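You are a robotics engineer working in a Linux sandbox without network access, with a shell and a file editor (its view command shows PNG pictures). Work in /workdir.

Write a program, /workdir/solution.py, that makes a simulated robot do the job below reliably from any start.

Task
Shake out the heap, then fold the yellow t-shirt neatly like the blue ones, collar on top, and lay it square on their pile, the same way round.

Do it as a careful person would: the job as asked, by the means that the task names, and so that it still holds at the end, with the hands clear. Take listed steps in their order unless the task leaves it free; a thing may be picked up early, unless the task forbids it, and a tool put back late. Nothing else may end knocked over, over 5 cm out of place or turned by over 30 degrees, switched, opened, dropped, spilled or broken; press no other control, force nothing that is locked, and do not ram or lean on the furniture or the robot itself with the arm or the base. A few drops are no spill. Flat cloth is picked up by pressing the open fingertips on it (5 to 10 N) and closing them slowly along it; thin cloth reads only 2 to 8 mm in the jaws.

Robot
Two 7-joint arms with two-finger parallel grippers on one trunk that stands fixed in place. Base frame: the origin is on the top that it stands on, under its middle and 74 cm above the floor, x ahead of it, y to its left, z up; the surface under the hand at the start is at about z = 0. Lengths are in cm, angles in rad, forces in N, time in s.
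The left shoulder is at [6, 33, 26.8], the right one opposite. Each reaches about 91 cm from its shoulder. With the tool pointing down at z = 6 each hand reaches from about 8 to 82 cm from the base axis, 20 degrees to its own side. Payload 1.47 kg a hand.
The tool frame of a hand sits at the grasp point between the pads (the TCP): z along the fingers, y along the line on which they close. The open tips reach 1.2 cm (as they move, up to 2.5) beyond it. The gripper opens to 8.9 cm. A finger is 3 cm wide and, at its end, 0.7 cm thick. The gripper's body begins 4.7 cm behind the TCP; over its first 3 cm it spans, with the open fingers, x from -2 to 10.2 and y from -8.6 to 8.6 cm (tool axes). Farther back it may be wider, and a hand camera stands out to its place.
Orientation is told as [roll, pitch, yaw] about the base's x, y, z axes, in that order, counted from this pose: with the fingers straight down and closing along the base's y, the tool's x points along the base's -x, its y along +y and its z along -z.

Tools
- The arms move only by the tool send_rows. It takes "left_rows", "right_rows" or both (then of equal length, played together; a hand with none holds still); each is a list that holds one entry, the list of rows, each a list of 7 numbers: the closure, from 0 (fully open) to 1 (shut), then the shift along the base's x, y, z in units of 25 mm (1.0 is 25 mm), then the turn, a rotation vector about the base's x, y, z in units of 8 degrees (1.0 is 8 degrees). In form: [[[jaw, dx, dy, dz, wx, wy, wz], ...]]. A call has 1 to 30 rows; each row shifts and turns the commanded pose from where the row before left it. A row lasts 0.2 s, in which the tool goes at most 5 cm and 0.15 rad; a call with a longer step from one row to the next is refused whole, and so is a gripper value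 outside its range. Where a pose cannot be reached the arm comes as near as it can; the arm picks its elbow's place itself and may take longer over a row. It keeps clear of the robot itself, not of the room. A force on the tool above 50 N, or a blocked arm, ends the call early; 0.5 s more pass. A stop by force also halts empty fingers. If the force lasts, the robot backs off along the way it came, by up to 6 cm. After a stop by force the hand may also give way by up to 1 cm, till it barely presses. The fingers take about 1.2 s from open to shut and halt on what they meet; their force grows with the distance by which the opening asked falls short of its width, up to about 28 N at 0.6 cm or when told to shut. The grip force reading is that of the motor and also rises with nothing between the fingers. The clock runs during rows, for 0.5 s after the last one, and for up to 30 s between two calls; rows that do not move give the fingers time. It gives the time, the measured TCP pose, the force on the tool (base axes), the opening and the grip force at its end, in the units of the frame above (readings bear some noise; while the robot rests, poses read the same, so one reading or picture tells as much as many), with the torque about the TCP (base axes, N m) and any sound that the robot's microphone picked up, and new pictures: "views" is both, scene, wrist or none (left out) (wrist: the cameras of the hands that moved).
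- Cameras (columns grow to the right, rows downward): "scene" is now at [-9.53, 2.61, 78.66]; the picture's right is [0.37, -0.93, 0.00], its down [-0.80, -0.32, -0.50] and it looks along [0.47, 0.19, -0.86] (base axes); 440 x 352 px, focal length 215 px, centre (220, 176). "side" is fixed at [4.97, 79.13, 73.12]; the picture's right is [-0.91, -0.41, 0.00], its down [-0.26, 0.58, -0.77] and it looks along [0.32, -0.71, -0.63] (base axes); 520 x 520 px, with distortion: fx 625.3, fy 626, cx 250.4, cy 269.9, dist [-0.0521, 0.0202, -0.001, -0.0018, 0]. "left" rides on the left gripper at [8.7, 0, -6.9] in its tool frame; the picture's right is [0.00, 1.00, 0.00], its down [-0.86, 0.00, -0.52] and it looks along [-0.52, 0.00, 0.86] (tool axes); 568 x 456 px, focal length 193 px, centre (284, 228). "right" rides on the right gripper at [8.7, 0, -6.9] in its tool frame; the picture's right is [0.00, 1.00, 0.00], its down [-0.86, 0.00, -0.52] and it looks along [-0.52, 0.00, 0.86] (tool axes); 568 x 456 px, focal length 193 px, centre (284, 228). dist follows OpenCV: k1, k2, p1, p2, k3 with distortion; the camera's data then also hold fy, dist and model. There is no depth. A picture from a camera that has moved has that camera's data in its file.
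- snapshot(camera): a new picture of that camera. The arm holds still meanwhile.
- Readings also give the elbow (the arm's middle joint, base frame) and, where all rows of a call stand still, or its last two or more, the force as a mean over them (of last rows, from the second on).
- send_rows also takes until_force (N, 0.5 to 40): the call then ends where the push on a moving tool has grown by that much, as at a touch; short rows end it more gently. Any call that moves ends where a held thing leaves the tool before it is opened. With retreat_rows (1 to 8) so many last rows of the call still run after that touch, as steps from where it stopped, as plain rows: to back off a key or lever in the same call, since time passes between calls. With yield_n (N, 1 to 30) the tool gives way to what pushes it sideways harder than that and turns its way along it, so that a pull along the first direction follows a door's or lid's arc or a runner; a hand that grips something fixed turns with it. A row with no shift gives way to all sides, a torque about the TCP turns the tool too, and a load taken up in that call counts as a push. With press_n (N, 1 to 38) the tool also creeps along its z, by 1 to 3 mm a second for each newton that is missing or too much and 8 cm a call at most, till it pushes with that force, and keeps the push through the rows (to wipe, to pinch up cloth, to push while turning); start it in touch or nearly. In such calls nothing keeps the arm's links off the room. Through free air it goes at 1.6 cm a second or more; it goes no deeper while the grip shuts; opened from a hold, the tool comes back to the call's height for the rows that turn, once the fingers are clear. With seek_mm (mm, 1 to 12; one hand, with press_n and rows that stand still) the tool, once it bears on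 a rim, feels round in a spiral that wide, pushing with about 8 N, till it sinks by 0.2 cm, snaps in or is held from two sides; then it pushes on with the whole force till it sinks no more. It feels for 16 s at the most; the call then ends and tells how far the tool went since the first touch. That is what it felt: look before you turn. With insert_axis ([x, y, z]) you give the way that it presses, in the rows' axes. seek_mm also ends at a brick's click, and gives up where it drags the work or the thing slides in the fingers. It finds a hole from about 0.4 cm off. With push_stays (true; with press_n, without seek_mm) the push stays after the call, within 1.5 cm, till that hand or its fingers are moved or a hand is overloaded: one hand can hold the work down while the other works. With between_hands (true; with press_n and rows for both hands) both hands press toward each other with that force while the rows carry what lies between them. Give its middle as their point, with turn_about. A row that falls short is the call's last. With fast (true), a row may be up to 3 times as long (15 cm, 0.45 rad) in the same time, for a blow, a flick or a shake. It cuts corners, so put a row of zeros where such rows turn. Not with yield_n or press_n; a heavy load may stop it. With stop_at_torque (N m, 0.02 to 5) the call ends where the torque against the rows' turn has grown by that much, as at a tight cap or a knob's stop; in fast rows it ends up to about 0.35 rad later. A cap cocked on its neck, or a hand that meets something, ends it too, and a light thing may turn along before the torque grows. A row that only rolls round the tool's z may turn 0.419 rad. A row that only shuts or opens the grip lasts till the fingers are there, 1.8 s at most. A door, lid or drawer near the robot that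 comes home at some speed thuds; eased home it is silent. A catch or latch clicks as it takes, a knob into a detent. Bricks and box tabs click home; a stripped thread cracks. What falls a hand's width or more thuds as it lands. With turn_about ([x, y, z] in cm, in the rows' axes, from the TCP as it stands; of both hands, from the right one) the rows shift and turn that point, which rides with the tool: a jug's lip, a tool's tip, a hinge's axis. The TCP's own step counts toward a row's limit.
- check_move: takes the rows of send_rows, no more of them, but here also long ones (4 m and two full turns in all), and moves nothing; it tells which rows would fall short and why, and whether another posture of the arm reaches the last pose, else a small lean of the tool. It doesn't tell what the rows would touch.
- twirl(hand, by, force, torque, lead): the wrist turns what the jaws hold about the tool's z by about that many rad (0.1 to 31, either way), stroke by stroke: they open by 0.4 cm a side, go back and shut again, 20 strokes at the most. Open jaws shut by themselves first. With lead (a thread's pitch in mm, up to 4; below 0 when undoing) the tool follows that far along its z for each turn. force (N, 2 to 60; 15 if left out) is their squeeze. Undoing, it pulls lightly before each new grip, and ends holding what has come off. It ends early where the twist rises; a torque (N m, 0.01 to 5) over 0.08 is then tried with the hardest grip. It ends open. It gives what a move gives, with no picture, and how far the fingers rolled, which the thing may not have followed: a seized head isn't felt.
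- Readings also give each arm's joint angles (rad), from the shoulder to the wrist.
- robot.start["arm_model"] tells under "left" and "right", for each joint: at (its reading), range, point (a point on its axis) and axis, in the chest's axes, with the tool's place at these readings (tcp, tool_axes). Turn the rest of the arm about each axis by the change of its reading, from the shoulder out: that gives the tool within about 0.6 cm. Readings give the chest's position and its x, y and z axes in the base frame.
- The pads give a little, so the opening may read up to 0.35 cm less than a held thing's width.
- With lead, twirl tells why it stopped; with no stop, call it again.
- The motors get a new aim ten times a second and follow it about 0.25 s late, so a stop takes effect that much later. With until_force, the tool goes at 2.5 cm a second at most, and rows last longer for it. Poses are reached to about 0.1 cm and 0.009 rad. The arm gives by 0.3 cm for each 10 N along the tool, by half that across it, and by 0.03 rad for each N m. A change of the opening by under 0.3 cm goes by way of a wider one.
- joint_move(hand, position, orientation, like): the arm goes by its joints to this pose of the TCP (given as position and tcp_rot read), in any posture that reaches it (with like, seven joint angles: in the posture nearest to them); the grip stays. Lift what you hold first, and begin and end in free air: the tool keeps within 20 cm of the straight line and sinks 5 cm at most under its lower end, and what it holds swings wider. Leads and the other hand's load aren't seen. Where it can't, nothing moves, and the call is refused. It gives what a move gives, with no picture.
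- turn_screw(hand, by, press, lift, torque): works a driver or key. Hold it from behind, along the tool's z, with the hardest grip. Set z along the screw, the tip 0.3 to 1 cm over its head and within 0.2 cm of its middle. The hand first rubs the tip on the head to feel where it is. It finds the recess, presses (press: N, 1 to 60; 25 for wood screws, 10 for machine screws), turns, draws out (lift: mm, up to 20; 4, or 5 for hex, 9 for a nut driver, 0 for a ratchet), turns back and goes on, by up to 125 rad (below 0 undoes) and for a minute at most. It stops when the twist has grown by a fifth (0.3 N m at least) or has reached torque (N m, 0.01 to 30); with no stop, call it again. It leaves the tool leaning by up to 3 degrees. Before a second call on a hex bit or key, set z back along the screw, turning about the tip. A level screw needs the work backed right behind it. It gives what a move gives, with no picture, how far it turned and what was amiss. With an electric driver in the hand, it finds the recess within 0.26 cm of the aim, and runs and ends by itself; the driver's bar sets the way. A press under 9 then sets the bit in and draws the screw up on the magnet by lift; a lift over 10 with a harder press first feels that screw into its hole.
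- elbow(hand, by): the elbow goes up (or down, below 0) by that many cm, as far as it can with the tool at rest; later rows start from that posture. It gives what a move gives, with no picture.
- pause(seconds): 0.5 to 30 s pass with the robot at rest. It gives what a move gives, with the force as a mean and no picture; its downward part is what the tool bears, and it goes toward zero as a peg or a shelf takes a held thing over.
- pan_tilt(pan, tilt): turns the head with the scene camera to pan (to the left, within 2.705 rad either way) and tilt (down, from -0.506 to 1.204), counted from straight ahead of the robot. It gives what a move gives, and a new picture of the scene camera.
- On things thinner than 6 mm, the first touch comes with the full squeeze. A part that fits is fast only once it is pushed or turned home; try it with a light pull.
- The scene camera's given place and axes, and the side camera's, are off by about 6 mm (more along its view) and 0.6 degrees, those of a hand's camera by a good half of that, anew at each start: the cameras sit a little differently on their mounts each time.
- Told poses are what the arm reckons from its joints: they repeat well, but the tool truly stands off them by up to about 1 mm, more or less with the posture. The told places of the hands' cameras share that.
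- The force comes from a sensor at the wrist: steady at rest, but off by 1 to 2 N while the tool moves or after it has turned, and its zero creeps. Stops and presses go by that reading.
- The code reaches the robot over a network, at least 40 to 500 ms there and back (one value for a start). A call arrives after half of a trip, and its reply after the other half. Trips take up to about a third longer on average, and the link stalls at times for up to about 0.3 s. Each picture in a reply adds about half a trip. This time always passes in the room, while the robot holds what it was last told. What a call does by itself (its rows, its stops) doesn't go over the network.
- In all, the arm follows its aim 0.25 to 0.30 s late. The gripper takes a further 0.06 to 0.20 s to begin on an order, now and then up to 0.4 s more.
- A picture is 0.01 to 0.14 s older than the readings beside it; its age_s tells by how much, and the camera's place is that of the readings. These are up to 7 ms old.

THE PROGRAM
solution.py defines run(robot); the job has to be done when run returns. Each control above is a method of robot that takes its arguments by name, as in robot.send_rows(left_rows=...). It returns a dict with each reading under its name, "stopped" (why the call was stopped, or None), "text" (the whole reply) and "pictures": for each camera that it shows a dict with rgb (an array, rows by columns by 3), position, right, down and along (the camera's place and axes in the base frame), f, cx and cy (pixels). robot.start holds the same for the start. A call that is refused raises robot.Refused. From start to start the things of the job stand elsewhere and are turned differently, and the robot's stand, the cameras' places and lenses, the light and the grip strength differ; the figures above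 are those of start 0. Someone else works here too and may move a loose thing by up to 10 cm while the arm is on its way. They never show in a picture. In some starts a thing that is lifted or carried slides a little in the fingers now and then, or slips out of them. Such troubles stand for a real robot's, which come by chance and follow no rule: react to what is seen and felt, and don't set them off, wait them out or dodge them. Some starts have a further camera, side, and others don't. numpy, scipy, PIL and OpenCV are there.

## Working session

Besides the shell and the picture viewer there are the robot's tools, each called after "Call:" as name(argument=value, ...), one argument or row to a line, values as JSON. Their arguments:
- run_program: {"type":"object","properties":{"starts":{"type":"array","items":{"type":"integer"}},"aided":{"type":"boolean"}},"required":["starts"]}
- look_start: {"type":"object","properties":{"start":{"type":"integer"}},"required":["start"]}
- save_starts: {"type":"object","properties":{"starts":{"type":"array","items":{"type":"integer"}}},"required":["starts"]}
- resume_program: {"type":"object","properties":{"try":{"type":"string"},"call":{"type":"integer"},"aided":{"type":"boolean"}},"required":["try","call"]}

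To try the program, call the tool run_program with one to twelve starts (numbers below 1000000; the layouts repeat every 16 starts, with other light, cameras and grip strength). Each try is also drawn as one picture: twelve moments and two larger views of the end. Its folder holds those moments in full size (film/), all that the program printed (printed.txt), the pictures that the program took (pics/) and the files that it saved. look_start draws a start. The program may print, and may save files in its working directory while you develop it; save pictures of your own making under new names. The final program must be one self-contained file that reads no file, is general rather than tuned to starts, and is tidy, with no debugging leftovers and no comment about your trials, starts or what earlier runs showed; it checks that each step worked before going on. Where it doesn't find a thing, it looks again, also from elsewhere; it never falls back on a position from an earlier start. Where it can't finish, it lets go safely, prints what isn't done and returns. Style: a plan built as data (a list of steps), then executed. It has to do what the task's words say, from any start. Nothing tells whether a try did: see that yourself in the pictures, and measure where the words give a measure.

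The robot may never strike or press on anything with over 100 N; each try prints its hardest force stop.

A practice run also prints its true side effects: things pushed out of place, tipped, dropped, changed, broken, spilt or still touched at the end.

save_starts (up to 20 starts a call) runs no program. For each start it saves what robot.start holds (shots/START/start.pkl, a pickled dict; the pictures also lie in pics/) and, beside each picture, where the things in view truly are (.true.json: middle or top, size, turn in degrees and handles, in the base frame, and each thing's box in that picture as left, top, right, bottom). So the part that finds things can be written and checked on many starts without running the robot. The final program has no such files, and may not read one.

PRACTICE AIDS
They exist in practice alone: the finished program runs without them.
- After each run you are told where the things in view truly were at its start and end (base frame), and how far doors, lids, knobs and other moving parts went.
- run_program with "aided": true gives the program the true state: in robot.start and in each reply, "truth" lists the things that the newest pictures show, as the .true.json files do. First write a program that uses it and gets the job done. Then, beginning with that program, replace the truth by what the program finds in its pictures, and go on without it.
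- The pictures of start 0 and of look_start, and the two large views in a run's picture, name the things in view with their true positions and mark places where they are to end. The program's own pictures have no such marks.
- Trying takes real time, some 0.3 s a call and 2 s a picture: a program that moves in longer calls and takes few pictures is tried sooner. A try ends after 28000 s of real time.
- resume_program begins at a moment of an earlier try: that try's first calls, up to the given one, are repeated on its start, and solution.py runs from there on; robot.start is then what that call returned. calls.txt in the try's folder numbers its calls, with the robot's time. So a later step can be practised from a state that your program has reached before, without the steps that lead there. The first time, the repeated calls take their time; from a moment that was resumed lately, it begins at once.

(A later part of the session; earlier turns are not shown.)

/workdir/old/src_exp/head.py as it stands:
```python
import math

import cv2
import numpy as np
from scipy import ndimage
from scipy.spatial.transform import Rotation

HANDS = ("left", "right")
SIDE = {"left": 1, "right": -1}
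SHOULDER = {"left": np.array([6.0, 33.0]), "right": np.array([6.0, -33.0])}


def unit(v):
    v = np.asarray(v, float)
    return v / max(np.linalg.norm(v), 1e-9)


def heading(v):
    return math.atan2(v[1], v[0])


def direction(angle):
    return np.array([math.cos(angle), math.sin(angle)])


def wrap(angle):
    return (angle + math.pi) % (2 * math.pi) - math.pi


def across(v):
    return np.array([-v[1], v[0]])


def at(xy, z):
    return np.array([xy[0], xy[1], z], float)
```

```bash
cd /workdir && wc -l src/*.py && cat src/head.py src/arms.py
```

```text
  237 src/arms.py
   77 src/dev.py
  209 src/fold.py
   41 src/head.py
  378 src/job.py
    1 src/known.py
  253 src/pics.py
   80 src/plan.py
   13 src/s1.py
    1 src/states.py
  156 src/table.py
    5 src/tail.py
    6 src/var.py
 1457 total
import math
from collections import namedtuple

import cv2
import numpy as np
from scipy import ndimage
from scipy.spatial.transform import Rotation

HANDS = ("left", "right")
SIDE = {"left": 1, "right": -1}
OTHER = {"left": "right", "right": "left"}
SHOULDER = {"left": np.array([6.0, 33.0]), "right": np.array([6.0, -33.0])}
AHEAD, LEFT = np.array([1.0, 0.0]), np.array([0.0, 1.0])
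JAW_SPAN, PINCH_JAW = 8.9, 0.52


def unit(v):
    v = np.asarray(v, float)
    return v / max(np.linalg.norm(v), 1e-9)


def heading(v):
    return math.atan2(v[1], v[0])


def direction(angle):
    return np.array([np.cos(angle), np.sin(angle)])


def wrap(angle):
    return (angle + math.pi) % (2 * math.pi) - math.pi


def across(v):
    return np.array([-v[1], v[0]])


def at(xy, z):
    return np.array([xy[0], xy[1], z], float)


# ---------------------------------------------------------------- arms

SHOULDER_Z, TIP, TIP_TO_WRIST, WRIST_OFFSET = 26.8, 2.5, 27.2, 7.6
WRIST_RANGE, ROLL_RANGE = (15.0, 62.0), 2.85
COLUMN_RADIUS, KNUCKLE_HEIGHT = 7.5, 7.5
LEANS = np.array(sorted(np.arange(-0.6, 1.3, 0.01), key=abs))


class Setback(Exception):
    """A step did not work. It may name the step from which to go on."""

    def __init__(self, reason, go_to=None):
        super().__init__(reason)
        self.go_to = go_to


def bearing(hand, xy):
    return heading(np.asarray(xy[:2]) - SHOULDER[hand])


def reach_lean(hand, p):
    """The least lean of the fingers, away from the shoulder, with which their tips reach p; None if none does."""
    out = np.linalg.norm(p[:2] - SHOULDER[hand]) - TIP_TO_WRIST * np.sin(LEANS) - WRIST_OFFSET * np.cos(LEANS)
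    up = p[2] - SHOULDER_Z + TIP_TO_WRIST * np.cos(LEANS) - WRIST_OFFSET * np.sin(LEANS)
    span = np.hypot(out, up)
    fits = (span < WRIST_RANGE[1]) & (span > WRIST_RANGE[0]) & (out > 11.0)
    return float(LEANS[np.argmax(fits)]) if fits.any() else None


def wound(hand, xy, yaw):
    """The same heading, counted so that the wrist is within its range there."""
    return bearing(hand, xy) + wrap(yaw - bearing(hand, xy))


def between(hand, xy, nearest, farthest):
    """The place nearest to xy whose distance from the arm's own column is within bounds."""
    away = np.asarray(xy) - SHOULDER[hand]
    return SHOULDER[hand] + unit(away) * np.clip(np.linalg.norm(away), nearest, farthest)


class Pose:
    """Where the shut fingertips are, the heading of the hand's camera side, the closure, and a nod toward that side."""

    def __init__(self, p, yaw, jaw, nod=0.0):
        self.p, self.yaw, self.jaw, self.nod = np.array(p, float), yaw, jaw, nod

    def but(self, **changes):
        return Pose(**{**vars(self), **changes})

    def toward(self, other, share):
        return Pose(*(a + share * (b - a) for a, b in zip(vars(self).values(), vars(other).values())))

    def girth(self, way):
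        """How far the hand stands out from its fingertips in a level direction."""
        front, side = direction(self.yaw) @ way, abs(across(direction(self.yaw)) @ way)
        return max(5.7, 10.8 * front + 2.5 * side, (8.7 - 3.2 * self.jaw) * side + 2.0 * abs(front))


class Arms:
    """Keeps the commanded poses and turns waypoints into rows."""

    def __init__(self, robot):
        self.robot, self.reply = robot, robot.start
        self.wall = math.inf
        self.pose, self.aim = {}, {}
        for hand in HANDS:
            self.adopt(hand, 1.0 if self.opening(hand) < 1.5 else max(1 - self.opening(hand) / JAW_SPAN, 0.0))

    def opening(self, hand):
        return self.reply[hand + "_opening"]

    def holds(self, hand):
        return self.pose[hand].jaw > 0.99 and self.opening(hand) > 0.1

    def push_back(self, hand):
        return self.reply[hand + "_contact_force"][2]

    def measured(self, hand):
        return np.array(self.reply[hand + "_position"], float), Rotation.from_euler("xyz", self.reply[hand + "_tcp_rot"])

    def adopt(self, hand, jaw):
        """Takes the measured pose as the commanded one."""
        place, turn = self.aim[hand] = self.measured(hand)
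        fingers = turn.apply([0.0, 0.0, -1.0])
        tilt = unit(fingers[:2]) * math.atan2(np.linalg.norm(fingers[:2]), -fingers[2])
        yaw = (Rotation.from_rotvec([-tilt[1], tilt[0], 0.0]) * turn).as_rotvec()[2] + math.pi
        near = bearing(hand, place) + SIDE[hand] * self.reply[hand + "_joint angles"][6]
        self.pose[hand] = Pose(place + TIP * fingers, near + wrap(yaw - near), jaw)

    def tilt(self, hand, pose):
        """Which way and how far the fingers lean, to reach and to keep the hand off the wall and the other arm's column."""
        lean = reach_lean(hand, pose.p)
        if lean is None:
            raise Setback(f"the {hand} hand cannot reach {pose.p.round()}")
        tilt = lean * direction(bearing(hand, pose.p)) + pose.nod * direction(pose.yaw)
        column = SHOULDER[OTHER[hand]] - pose.p[:2]
        for way, room in ((AHEAD, self.wall - pose.p[0]), (unit(column), np.linalg.norm(column) - COLUMN_RADIUS)):
            lack = (pose.girth(way) + 1.0 - room) / KNUCKLE_HEIGHT
            tilt = tilt + way * float(np.clip(min(lack, 0.8) - tilt @ way, 0.0, None))
        return tilt

    def tool(self, hand, pose):
        """The TCP's place and turn for a pose."""
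        tilt, ahead = self.tilt(hand, pose), bearing(hand, pose.p)
        yaw = np.clip(pose.yaw, ahead - ROLL_RANGE, ahead + ROLL_RANGE)
        turn = Rotation.from_rotvec([tilt[1], -tilt[0], 0.0]) * Rotation.from_rotvec([0.0, 0.0, yaw - math.pi])
        return pose.p + turn.apply([0.0, 0.0, TIP]), turn

    def skimming(self, hand, pose):
        """The pose raised by as much as its lean brings a fingertip's corner down."""
        tilt, front = self.tilt(hand, pose), direction(pose.yaw)
        dip = abs(tilt @ front) * 1.1 + abs(tilt @ across(front)) * (1 - pose.jaw) * JAW_SPAN / 2
        return pose.but(p=pose.p + [0.0, 0.0, dip])

    def best_yaw(self, hand, spot, closing, later=(), camera=None, strictness=1.0):
        """The yaw for a pinch at a spot: closing about along a heading, with both fingertips level, and such that
        the wrist can go on to the later (place, turn) pairs; the camera side is kept toward a heading if one is given."""
        def cost(yaw):
            total = strictness * (wrap(2 * (yaw + math.pi / 2 - closing)) / 0.9) ** 2
            total += (self.tilt(hand, Pose(at(spot, 0.0), yaw, PINCH_JAW)) @ across(direction(yaw)) / 0.14) ** 2
            for place, turn in [(at(spot, 0.0), 0.0), *later]:
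                total += 8.0 * max(abs(yaw + turn - bearing(hand, place)) - ROLL_RANGE, 0.0)
                total += 4.0 * np.sum(self.tilt(hand, Pose(place, yaw + turn, PINCH_JAW)) ** 2)
            if camera is not None:
                total += 30.0 * (abs(wrap(yaw - camera)) > 1.2)
            return total + 0.05 * abs(yaw - bearing(hand, spot))
        return min(bearing(hand, spot) + np.linspace(-ROLL_RANGE, ROLL_RANGE, 77), key=cost)

    def rows(self, path, hands, step, turn_step):
        """Cuts a path into rows: a list of {hand: (row, pose, aim)}."""
        poses, aims, rows = dict(self.pose), dict(self.aim), []
        for point in path:
            goal = {h: point.get(h, poses[h]) for h in hands}
            count = point.get("rows", 1)
            while True:
                part, last, excess = [], aims, 0.0
                for i in range(1, count + 1):
                    now = {h: poses[h].toward(goal[h], i / count) for h in hands}
                    tools = {h: self.blend(h, poses[h], aims[h], now[h], 1 - i / count) for h in hands}
                    entry = {}
                    for h in hands:
                        shift, turn = tools[h][0] - last[h][0], (tools[h][1] * last[h][1].inv()).as_rotvec()
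                        excess = max(excess, np.linalg.norm(shift) / point.get("step", step),
                                     np.linalg.norm(turn) / turn_step)
                        row = [float(x) for x in (now[h].jaw, *(shift / 2.5), *(turn / math.radians(8)))]
                        entry[h] = (row, now[h], tools[h])
                    part.append(entry)
                    last = tools
                if excess <= 1.0:
                    break
                if count > 400:
                    raise Setback("there is no smooth way for the arms")
                count = max(count + 1, int(count * min(excess, 8.0) * 0.9))
            rows += part
            poses, aims = {**poses, **goal}, {**aims, **last}
        return rows

    def blend(self, hand, start, aim, pose, share):
        """The tool for a pose, plus a share of the difference between the start's aim and the start, which so fades."""
        place, turn = self.tool(hand, start)
        tool = self.tool(hand, pose)
        rest = (aim[1] * turn.inv()).as_rotvec()
        return tool[0] + share * (aim[0] - place), Rotation.from_rotvec(share * rest) * tool[1]

    def follow(self, path, step=4.8, touching=False, views=None, **options):
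        """Goes through waypoints, each {hand: Pose} with an optional "rows" or "step". False if until_force ended it."""
        hands = [h for h in HANDS if any(h in point for point in path)]
        rows = self.rows(path, hands, step, 0.44 if options.get("fast") else 0.147)
        for first in range(0, len(rows), 30):
            part = rows[first:first + 30]
            shown = {"views": views} if views and first + 30 >= len(rows) else {}
            self.reply = self.robot.send_rows(**{h + "_rows": [[entry[h][0] for entry in part]] for h in hands},
                                              **options, **shown)
            trace_reply(self.reply)
            short = []
            for h in hands:
                _, self.pose[h], self.aim[h] = part[-1][h]
                place, turn = self.measured(h)
                miss = np.linalg.norm(place - self.aim[h][0]), (turn * self.aim[h][1].inv()).magnitude()
                if self.reply["stopped"] or miss[0] > (1.8 if touching else 0.7) or miss[1] > 0.08:
                    trace("off", h, np.round(miss, 2), self.pose[h].p.round(1), remarks(self.reply))
                    self.adopt(h, self.pose[h].jaw)
                    short += [h] if miss[0] > 2.5 or miss[1] > 0.25 else []
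            if self.reply["stopped"] and "until_force" in options:
                return False
            if self.reply["stopped"] or short:
                raise Setback(self.reply["stopped"] or f"the {short[0]} arm fell short")
        return True

    def shifted(self, hands, by=(0, 0, 0), **changes):
        return {h: self.pose[h].but(p=self.pose[h].p + by, **changes) for h in hands}

    def travel(self, goals, height=14.0):
        """Takes empty hands to their goals, no lower than a height on the way and round their own columns."""
        path = [{}, {}, {}, dict(goals)]
        for hand, goal in goals.items():
            start = self.pose[hand]
            rise = path[0][hand] = start.but(p=at(start.p, max(start.p[2], height)))
            above = path[2][hand] = goal.but(p=at(goal.p, max(goal.p[2], height)))
            middle = rise.toward(above, 0.5)
            path[1][hand] = middle.but(p=at(between(hand, middle.p[:2], 26.0, math.inf), middle.p[2]))
        moves = [point for before, point in zip([self.pose] + path, path)
                 if any(np.abs(point[h].p - before[h].p).max() > 0.01 for h in goals)]
        self.follow(moves or [goals])
        for hand in goals:
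            self.raise_elbow(hand)

    def raise_elbow(self, hand):
        """An elbow that has swung aside comes back up, where the joints have room either way."""
        shoulder, (place, turn) = at(SHOULDER[hand], SHOULDER_Z), self.measured(hand)
        arm = unit(place + turn.apply([0.0, 0.0, TIP_TO_WRIST - TIP]) - shoulder)
        elbow, up = (unit(np.cross(arm, v)) for v in (self.reply[hand + "_elbow"] - shoulder, [0.0, 0.0, 1.0]))
        if elbow @ up < math.cos(0.6):
            self.reply = self.robot.elbow(hand=hand, by=20.0)
            trace_reply(self.reply); trace("elbow", hand, round(math.acos(elbow @ up), 2))


class Bar:
    """Both hands as the ends of a level bar, with the cloth held between them."""

    def __init__(self, arms):
        left, right = (arms.pose[h].p for h in HANDS)
        self.middle, self.angle, self.width = (left + right) / 2, heading(left - right), np.linalg.norm((left - right)[:2])
        self.yaws = {h: arms.pose[h].yaw - self.angle for h in HANDS}

    def to(self, middle=None, angle=None, width=None):
        """Waypoints to a new place, heading and width; the bar is then taken to be there."""
        old = np.array([*self.middle, self.angle, self.width])
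        self.middle = self.middle if middle is None else np.array(middle, float)
        self.angle += 0.0 if angle is None else wrap(angle - self.angle)
        self.width = width or self.width
        new = np.array([*self.middle, self.angle, self.width])
        steps = np.linspace(old, new, 2 + int(abs(new[3] - old[3]) / 0.44))[1:]
        return [{h: Pose(step[:3] + SIDE[h] * step[4] / 2 * at(direction(step[3]), 0.0), step[3] + self.yaws[h], 1.0)
                 for h in HANDS} for step in steps]
```

```bash
cd /workdir && cat src/pics.py src/table.py
```

```text
# ---------------------------------------------------------------- pictures

CELL = 0.25
X_TOP, Y_LEFT, MAP_SHAPE = 85.0, 130.0, (420, 760)
BOARD_TOP, PILE_TOP, FOLDED_HEIGHT = 0.9, 4.8, 2.0
NECKLINE = [(0.043, 0.0), (0.04, 0.04), (0.033, 0.08), (0.018, 0.12), (0.0, 0.153), (0.018, 0.18), (0.038, 0.21),
            (0.062, 0.26), (0.08, 0.3), (0.1, 0.35), (0.12, 0.4)]


def cells_to_xy(cells):
    """(column, row) of the table map to base x, y."""
    cells = np.asarray(cells, float)
    return np.stack([X_TOP - CELL * cells[..., 1], Y_LEFT - CELL * cells[..., 0]], -1)


MAP_XY = cells_to_xy(np.stack(np.meshgrid(np.arange(MAP_SHAPE[1]), np.arange(MAP_SHAPE[0])), -1))
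MAP_X, MAP_Y = MAP_XY[..., 0], MAP_XY[..., 1]


def read(layer, xy):
    """The values of a map at base points."""
    xy = np.asarray(xy, float)
    rows = np.clip(np.rint((X_TOP - xy[..., 0]) / CELL), 0, MAP_SHAPE[0] - 1).astype(int)
    columns = np.clip(np.rint((Y_LEFT - xy[..., 1]) / CELL), 0, MAP_SHAPE[1] - 1).astype(int)
    return layer[rows, columns]


def distance_to(mask):
    return cv2.distanceTransform((~mask).astype(np.uint8), cv2.DIST_L2, 5) * CELL


def area(mask):
    return float(mask.sum()) * CELL ** 2


def within(xy, radius):
    return np.hypot(MAP_X - xy[0], MAP_Y - xy[1]) < radius


def morph(mask, operation, radius):
    size = 2 * int(round(radius / CELL)) + 1
    disc = cv2.getStructuringElement(cv2.MORPH_ELLIPSE, (size, size))
    return cv2.morphologyEx(mask.astype(np.uint8), operation, disc) > 0


def patches(mask, least_area):
    """The connected patches of a mask that are at least so large, the largest first."""
    count, labels, stats, _ = cv2.connectedComponentsWithStats(mask.astype(np.uint8))
    areas = stats[:, cv2.CC_STAT_AREA] * CELL ** 2
    return [labels == i for i in sorted(range(1, count), key=lambda i: -areas[i]) if areas[i] >= least_area]


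def largest(mask, least_area):
    """The largest patch of a mask with its holes filled, as a Shape, or None."""
    found = patches(morph(morph(mask, cv2.MORPH_CLOSE, 0.5), cv2.MORPH_OPEN, 0.25), least_area)
    return Shape(ndimage.binary_fill_holes(found[0])) if found else None


class Box:
    """A rectangle on the table, whose length runs along its axis."""

    def __init__(self, centre, angle, length, width):
        self.centre, self.angle, self.length, self.width = np.asarray(centre, float), angle, length, width
        self.axis = direction(angle)

    @classmethod
    def around(cls, points, about):
        """The smallest rectangle round some points, with its axis nearest to a heading."""
        centre, _, degrees = cv2.minAreaRect(np.asarray(points, np.float32))
        angle = about + wrap(4 * (math.radians(degrees) - about)) / 4
        along, aside = cls(centre, angle, 0, 0).local(points)
        return cls(centre, angle, np.ptp(along), np.ptp(aside))

    def place(self, along, aside=0.0):
        return self.centre + np.multiply.outer(along, self.axis) + np.multiply.outer(aside, across(self.axis))

    def local(self, xy):
        away = np.asarray(xy) - self.centre
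        return away @ self.axis, away @ across(self.axis)

    def mask(self, margin=0.0):
        along, aside = self.local(MAP_XY)
        return (abs(along) < self.length / 2 + margin) & (abs(aside) < self.width / 2 + margin)

    def seen_from(self, frame):
        """This box in the coordinates of another."""
        return Box(frame.local(self.centre), self.angle - frame.angle, self.length, self.width)

    def carried_by(self, frame):
        """The reverse of seen_from."""
        return Box(frame.place(*self.centre), self.angle + frame.angle, self.length, self.width)


class Shape:
    """A patch on the table map."""

    def __init__(self, mask):
        self.mask = mask
        self.points = MAP_XY[mask]
        self.area = area(mask)
        self.centre = self.points.mean(0)
        contours, _ = cv2.findContours(mask.astype(np.uint8), cv2.RETR_EXTERNAL, cv2.CHAIN_APPROX_NONE)
        self.outline = cells_to_xy(max(contours, key=len)[:, 0])

    def extreme(self, way):
        return self.outline[np.argmax(self.outline @ way)]

    def outward(self, tip, radius=5.0):
        near = self.points[np.linalg.norm(self.points - tip, axis=1) < radius]
        return unit(tip - near.mean(0))

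    def edge(self, frame, along=None, aside=None, side=1, band=1.2):
        """In a frame: how far out the outline lies to one side at a station, or toward one end at a distance aside."""
        u, w = frame.local(self.outline)
        fixed, where, free = (u, along, w) if aside is None else (w, aside, u)
        near = abs(fixed - where) < max(band, abs(fixed - where).min() + CELL)
        return float((side * free[near]).max())

    def follow(self, frame, later):
        """Where a frame that is fixed to this shape has gone in a later sight of it, whose outline is partly the same."""
        off = distance_to(later.mask & ~morph(later.mask, cv2.MORPH_ERODE, CELL))
        offsets = np.stack(frame.local(self.outline[::6]), -1)
        for span, tolerance in ((12.0, 1.6), (1.5, 0.8), (0.4, 0.6)):
            dx, dy, turn = grid(*[np.linspace(-span, span, 17)] * 2, np.linspace(-span, span, 13) / 35)
            centres, angles = frame.centre + np.stack([dx, dy], -1), frame.angle + turn
            misses = np.minimum(read(off, places(centres, angles, offsets)) / tolerance, 1.0).mean(1)
            best = np.argmin(misses + 0.004 * np.hypot(dx, dy) + 0.1 * abs(turn))
            frame = Box(centres[best], angles[best], frame.length, frame.width)
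        return frame

    def collar(self, size):
        """Where the outline fits a collar between two sloping shoulders: a Box whose axis points into the shirt, and
        the misfit in cm. `size` is the width of the shirt's body."""
        outside = distance_to(self.mask) - distance_to(~self.mask)
        half = size * np.array(NECKLINE)
        offsets = np.concatenate([half, half[1:] * [1, -1]])
        points = self.outline[::2]
        chords = np.roll(points, 10, axis=0) - np.roll(points, -10, axis=0)
        index, turn = grid(np.arange(len(points)), np.linspace(-0.2, 0.2, 9))
        angles = np.arctan2(-chords[index, 0], chords[index, 1]) + turn
        centres = points[index] - half[0, 0] * direction(angles).T
        gaps = read(outside, places(centres, angles, offsets))
        weights = np.where(abs(offsets[:, 1]) < 0.22 * size, 1.0, 0.3)
        misfits = abs(gaps - np.median(gaps, axis=1, keepdims=True)) @ weights / weights.sum()
        best = np.argmin(misfits)
        return Box(centres[best], angles[best], 0.0, size), misfits[best]

    def loose_end(self):
        """The point of the outline that sticks out farthest from the bulk."""
        bulk = morph(self.mask, cv2.MORPH_OPEN, 4.5)
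        away = distance_to(bulk if bulk.any() else within(self.centre, 1.0))
        return self.outline[np.argmax(read(away, self.outline))]


class View:
    """A picture laid onto a level plane as a map of the table, with its colours measured against the wood's."""

    def __init__(self, picture, z=0.5, on_hand=True):
        self.picture, self.on_hand = picture, on_hand
        away = np.dstack([MAP_XY, np.full(MAP_SHAPE, z)]) - np.asarray(picture["position"])
        depth = np.maximum(away @ np.asarray(picture["along"]), 1e-3)
        right, down = away @ np.asarray(picture["right"]) / depth, away @ np.asarray(picture["down"]) / depth
        u = (picture["cx"] + picture["f"] * right - 0.5).astype(np.float32)
        v = (picture["cy"] + picture["f"] * down - 0.5).astype(np.float32)
        rgb = np.asarray(picture["rgb"], np.float32)
        self.seen = (u >= 0) & (u <= rgb.shape[1] - 1) & (v >= 0) & (v <= rgb.shape[0] - 1)
        if on_hand:
            self.seen &= (down < 0.14) | ((abs(right) < 0.34) & (down < 0.6))
        self.rgb = cv2.remap(rgb, u, v, cv2.INTER_LINEAR, borderMode=cv2.BORDER_REPLICATE)
        r, g, b = np.moveaxis(np.log(cv2.GaussianBlur(self.rgb, (0, 0), 0.8) + 8), 2, 0)
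        self.table = self.seen & (MAP_X > 5) & (MAP_X < 65)
        self.yellow, self.blue, self.red, self.light = (
            layer - (np.median(layer[self.table]) if self.table.any() else 0.0)
            for layer in ((g - b) - 0.7 * (r - g), b - r, r - g, g))

    def at_height(self, z):
        return View(self.picture, z, self.on_hand)

    def shirt(self):
        """The yellow shirt with the print on it, or None."""
        washed_out = (self.rgb[..., 0] > 243) & (self.red < -0.09) & (self.blue < 0.3) & (self.yellow > 0.05)
        cloth = largest(self.seen & ((self.yellow > 0.2) | washed_out), 40.0)
        return cloth and largest(cloth.mask | self.print_on(cloth), 0.0)

    def print_on(self, shirt):
        """What is in sight of the white print on the shirt's front."""
        inside = morph(morph(shirt.mask, cv2.MORPH_CLOSE, 4.0), cv2.MORPH_ERODE, 0.5)
        return inside & (self.blue > 0.15) & (self.light > np.median(self.light[shirt.mask]))

    def creases(self, shirt, region):
        """The area of the shadows that creases cast in a region of the shirt."""
        cloth = morph(shirt.mask, cv2.MORPH_ERODE, 0.5) & (distance_to(self.print_on(shirt)) > 1.0)
        broad, fine = (cv2.GaussianBlur(self.light * cloth, (0, 0), blur)
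                       / np.maximum(cv2.GaussianBlur(np.float32(cloth), (0, 0), blur), 1e-3) for blur in (8.0, 1.6))
        return area((broad - fine > 0.035) & region & cloth & morph(shirt.mask, cv2.MORPH_ERODE, 1.0))

    def blue_level(self):
        """How blue the bluest broad patch is."""
        return float(cv2.blur(np.where(self.seen, self.blue, 0.0), (33, 33)).max())

    def blue_shirts(self):
        """The blue cloth, told from the greyer board under it."""
        level = self.blue_level()
        if level < 0.5:
            return None
        return largest(morph(self.seen & (self.blue > 0.84 * level), cv2.MORPH_OPEN, 0.5), 250.0)

    def shows_whole(self, shape):
        return read(distance_to(~self.seen), shape.outline).min() > 1.0

    def far_edge(self):
        """Where the table ends ahead, or None if that is not in view."""
        step = cv2.Sobel(self.light - self.blue, cv2.CV_32F, 0, 1, ksize=5)
        usable = morph(self.seen, cv2.MORPH_ERODE, 0.75) & (MAP_X > 50)
        scores = [np.median(row[ok]) if ok.sum() > 120 else 0.0 for row, ok in zip(step, usable)]
        return float(MAP_X[np.argmax(scores), 0]) if max(scores) > 8.0 else None

    def clutter(self):
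        """Whatever is neither bare wood nor the yellow shirt."""
        def odd(layer):
            around = cv2.medianBlur(np.clip(128 + 100 * layer, 0, 255).astype(np.uint8), 21)
            return layer - (around - 128.0) / 100
        things = (odd(self.blue) > 0.1) | (odd(self.red) > 0.08) | (self.blue > 0.32)
        shirt = self.shirt()
        if shirt:
            things &= distance_to(shirt.mask) > 2.5
        return np.any([np.zeros(MAP_SHAPE, bool), *patches(things & self.seen & (MAP_X > 17), 2.0)], axis=0)


def find_pile(view, about):
    """The board and the top blue shirt as Boxes whose axes point to the collar end; None if they are not in view."""
    top = view.at_height(PILE_TOP)
    shirts = top.blue_shirts()
    if shirts is None or not top.shows_whole(shirts):
        return None
    box = Box.around(shirts.outline, about)
    creases = morph(shirts.mask, cv2.MORPH_ERODE, 1.5) * np.clip(cv2.GaussianBlur(top.light, (0, 0), 4) - top.light - 0.02, 0, None)
    angle = max(box.angle + np.arange(4) * math.pi / 2,
                key=lambda a: creases[Box(box.centre + 6.0 * direction(a), a, 7.0, 12.0).mask()].sum())
    return find_board(view, shirts, PILE_TOP, angle), Box.around(shirts.outline, angle)


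def find_board(view, load, load_height, about):
    """The Box of the board under a load: what shows of it beside the load, and the load's own footprint."""
    low = view.at_height(BOARD_TOP)
    eye = np.asarray(view.picture["position"])
    shrink = (eye[2] - load_height) / (eye[2] - BOARD_TOP)
    hidden = read(load.mask, eye[:2] + (MAP_XY - eye[:2]) * shrink)
    bare = low.seen & (low.blue > 0.28) & ~morph(hidden, cv2.MORPH_DILATE, 0.25) & (distance_to(load.mask) < 5.0)
    bare &= ~within(SHOULDER["left"], COLUMN_RADIUS)
    return Box.around(largest(bare | load.mask, 0.0).outline, about)


# ---------------------------------------------------------------- room on the table

FOOT_RADIUS, MAST_RADIUS, EASY_REACH = 6.5, 5.5, 81.0
GRIP_SPREAD, END_BITE = 8.0, 3.0
FINGER_HALF, GYRATION = 1.5, 9.7


def places(centres, angles, offsets):
    """For each frame (centre, angle), where some (along, aside) offsets lie: frames x offsets x 2."""
    turned = np.exp(1j * np.asarray(angles))[..., None] * (np.asarray(offsets, float) @ [1, 1j])
    return np.asarray(centres)[..., None, :] + np.stack([turned.real, turned.imag], -1)


def rim(length, width, count=5):
    """Points all round a rectangle, in its own coordinates."""
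    run = np.linspace(-0.5, 0.5, count)
    return [(length * a, width * b) for edge in (-0.5, 0.5) for s in run for a, b in ((edge, s), (s, edge))]


def grid(*ranges):
    return [values.ravel() for values in np.meshgrid(*ranges)]


def from_shoulder(hand, xy):
    return np.linalg.norm(xy - SHOULDER[hand], axis=-1)


def crowding(margins):
    """A cost that grows steeply as any margin, in cm, nears zero."""
    return np.exp(-np.clip(margins, -20.0, None) / 1.2).sum(0)


def grip_margins(grips):
    """How much room the left and the right hand have for a pair of grips near the arms' columns."""
    left, right = grips[..., 0, :], grips[..., 1, :]
    return [from_shoulder("left", left) - 16.5, from_shoulder("right", right) - 16.5,
            from_shoulder("left", right) - 13.5, from_shoulder("right", left) - 13.5]


class Table:
    """The free room on the table, and where the work fits into it."""

    def __init__(self, wall, clutter, board, folded):
        self.wall, self.clutter, self.home, self.folded = wall, clutter, board, folded
        self.fixed = clutter | within((0, 0), MAST_RADIUS)
        for hand in HANDS:
            self.fixed |= within(SHOULDER[hand], FOOT_RADIUS)
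        self.room = distance_to(self.fixed)
        self.length, self.body, self.span = 2.0 * folded.length, 1.65 * folded.width, 1.9 * folded.width
        beside = clutter & (MAP_X < wall - 3) & (MAP_Y < board.centre[1] - self.span)
        self.right_rim = float(MAP_Y[beside].max(initial=-24.0))
        self.lane = min(self.right_rim + 30.0, (self.right_rim + MAP_Y[board.mask()].min()) / 2)
        self.site = self.choose_site()

    def choose_site(self):
        """Where the shirt is spread, as a Box from collar to hem: in reach, and so that the pile can come up to it."""
        x, y, angles = grid(self.wall - np.arange(3, 14, 0.5), np.arange(-15, 45, 1.0), np.radians(np.arange(-24, 7, 2)))
        hems, length = np.stack([x, y], -1), self.length

        def at_(*offsets):
            return places(hems, angles, offsets)

        sleeves = [(along - length, side * self.span / 2) for along in (7, 12, 17, 22) for side in (1, -1)]
        sides = [(-along, side * self.body / 2) for along in np.arange(0, length - 20, 4) for side in (1, -1)]
        top = [(0.3 * abs(aside) - length - 1.5, aside) for aside in np.linspace(-15, 15, 7)]
        room = distance_to(self.fixed | self.home.mask())
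        fold = at_((-length / 2, 0))[:, 0]
        lane = np.sum((fold - SHOULDER["left"]) * direction(angles).T, -1) - FOOT_RADIUS - self.home.length
        margins = [read(room, at_(*sleeves, *sides, *top)).min(1) - 2.5, lane - 2.0,
                   self.wall - 2.5 - at_((0, self.body / 2), (0, -self.body / 2))[..., 0].max(1),
                   EASY_REACH - from_shoulder("right", at_((-END_BITE, -GRIP_SPREAD))[:, 0]),
                   *grip_margins(at_((END_BITE - length, GRIP_SPREAD), (END_BITE - length, -GRIP_SPREAD))),
                   *self.station_margins(at_((-length / 2 - self.home.length / 2 - 1.5, 0))[:, 0], angles)]
        best = np.argmin(crowding(margins) + 0.3 * angles ** 2 + 0.001 * abs(y - 5))
        return Box(hems[best] - length / 2 * direction(angles[best]), angles[best], length, self.body)

    def station_margins(self, centres, angles):
        """The margins of the board at a station: its own, the pushing fingers' and those of the hands that load it."""
        board, near = self.home, END_BITE - self.folded.length / 2
        fingers = [(along, -board.width / 2 - 2 * FINGER_HALF - 1.0) for along in (-5, 0, 5)]
        return [read(self.room, places(centres, angles, rim(board.length, board.width))).min(-1) - 1.0,
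                read(self.room, places(centres, angles, fingers)).min(-1),
                *grip_margins(places(centres, angles, [(near, GRIP_SPREAD), (near, -GRIP_SPREAD)]))]

    def choose_station(self, packet):
        """Where the board waits for the folded shirt: at its folded edge, on the robot's side."""
        gaps, asides, turns = grid(np.arange(1.0, 5, 0.5), np.arange(-7, 7.1, 0.5), np.arange(-0.2, 0.21, 0.04))
        gaps = gaps + abs(turns) * self.home.width / 2
        centres, angles = packet.place(-(packet.length + self.home.length) / 2 - gaps, asides), packet.angle + turns
        costs = crowding(self.station_margins(centres, angles)) + 0.02 * (gaps - 2) ** 2 + 0.02 * asides ** 2 + 20 * turns ** 2
        best = np.argmin(costs)
        return Box(centres[best], angles[best], self.home.length, self.home.width)


class Pushes:
    """Plans how two fingertips push the board. A push is a steady glide (ahead + i * leftward, in the board's axes)
    with a steady turn; places are complex numbers here."""

    def __init__(self, table, in_the_way):
        self.board = table.home
        x, y = table.home.centre
        beyond = (MAP_X > table.wall) | (MAP_X < min(x - self.board.length, -3.0)) | (MAP_Y > y + self.board.length + 4)
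        self.room = distance_to(table.fixed | in_the_way | beyond)

    @staticmethod
    def bend(turn):
        return np.exp(0.5j * turn) * np.sinc(turn / (2 * math.pi))

    def moved(self, place, angle, glide, turn, share=1.0):
        return place + np.exp(1j * angle) * glide * share * self.bend(turn * share), angle + turn * share

    def contact(self, glide, turn):
        """For pushes: the way pushed, in the board's axes; where the fingers' middle must be; whether it will hold."""
        way = np.exp(0.5j * math.pi * np.rint(np.angle(glide) / (math.pi / 2)))
        half = np.where(abs(way.real) > 0.5, self.board.length, self.board.width) / 2
        ahead, aside = np.maximum((glide / way).real, 1e-6), (glide / way).imag
        offset = -(half * aside + GYRATION ** 2 * turn) / ahead
        return way, way * (1j * offset - half - FINGER_HALF), (abs(offset) < 5.0) & (abs(aside) < 0.3 * ahead)

    def costs(self, place, angle, glide, turn):
        """The cost of each push; nothing for a push that does not move."""
        way, hand, holds = self.contact(glide, turn)
        centres, angles = self.moved(*(v[:, None] for v in (place, angle, glide, turn)), np.linspace(0, 1, 17))

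        def points(offsets):
            spots = centres[..., None] + np.exp(1j * angles)[..., None] * offsets[:, None, :]
            return np.stack([spots.real, spots.imag], -1)

        edge = np.array(rim(self.board.length, self.board.width, 7)) @ [1, 1j]
        fingers = hand[:, None] + way[:, None] * (np.array([-1j, 1j]) * JAW_SPAN / 2 - FINGER_HALF - 1.0)
        reach = from_shoulder("left", points(hand[:, None])[:, :, 0])
        margins = [read(self.room, points(edge[None]))[:, 1:].min((1, 2)), read(self.room, points(fingers)).min((1, 2)),
                   reach.min(1) - 17.5, EASY_REACH - 6 - reach.max(1)]
        costs = 1.0 + 0.01 * abs(glide) + 2.0 * turn ** 2 + 0.03 * abs((hand / way).imag) + 5 * crowding(1.5 * np.array(margins))
        return np.where(abs(glide) < 1e-6, 0.0, np.where(holds, costs, np.inf))

    def first(self, board, goal):
        """The first (glide, turn) of the best way to a goal in three pushes at most, or None."""
        quarters, lengths, bends = grid(np.arange(4), [3, 6, 10, 14, 19, 25, 33], [-0.04, -0.02, -0.01, 0, 0.01, 0.02, 0.04])
        glides, turns = np.append(1j ** quarters * lengths, 0), np.append(lengths * bends, 0)
        start, end = ((np.full(len(turns), box.centre @ [1, 1j]), np.full(len(turns), box.angle)) for box in (board, goal))
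        after, before = self.moved(*start, glides, turns), self.moved(*end, glides, turns, -1.0)
        opening, closing = self.costs(*start, glides, turns), self.costs(*before, glides, turns)
        i, j = grid(np.flatnonzero(opening < 30), np.flatnonzero(closing < 30))
        turn = wrap(before[1][j] - after[1][i])
        glide = (before[0][j] - after[0][i]) * np.exp(-1j * after[1][i]) / self.bend(turn)
        usable = np.flatnonzero(self.contact(glide, turn)[2] & (abs(glide) > 1.0))
        i, j, glide, turn = i[usable], j[usable], glide[usable], turn[usable]
        totals = opening[i] + self.costs(after[0][i], after[1][i], glide, turn) + closing[j]
        if totals.min(initial=np.inf) > 30:
            return None
        best = np.argmin(totals)
        trace("push plan", totals[best].round(2), np.round([glides[i[best]], glide[best], glides[j[best]]], 1), np.round([turns[i[best]], turn[best], turns[j[best]]], 2))
        return (glides[i[best]], turns[i[best]]) if opening[i[best]] else (glide[best], turn[best])
```

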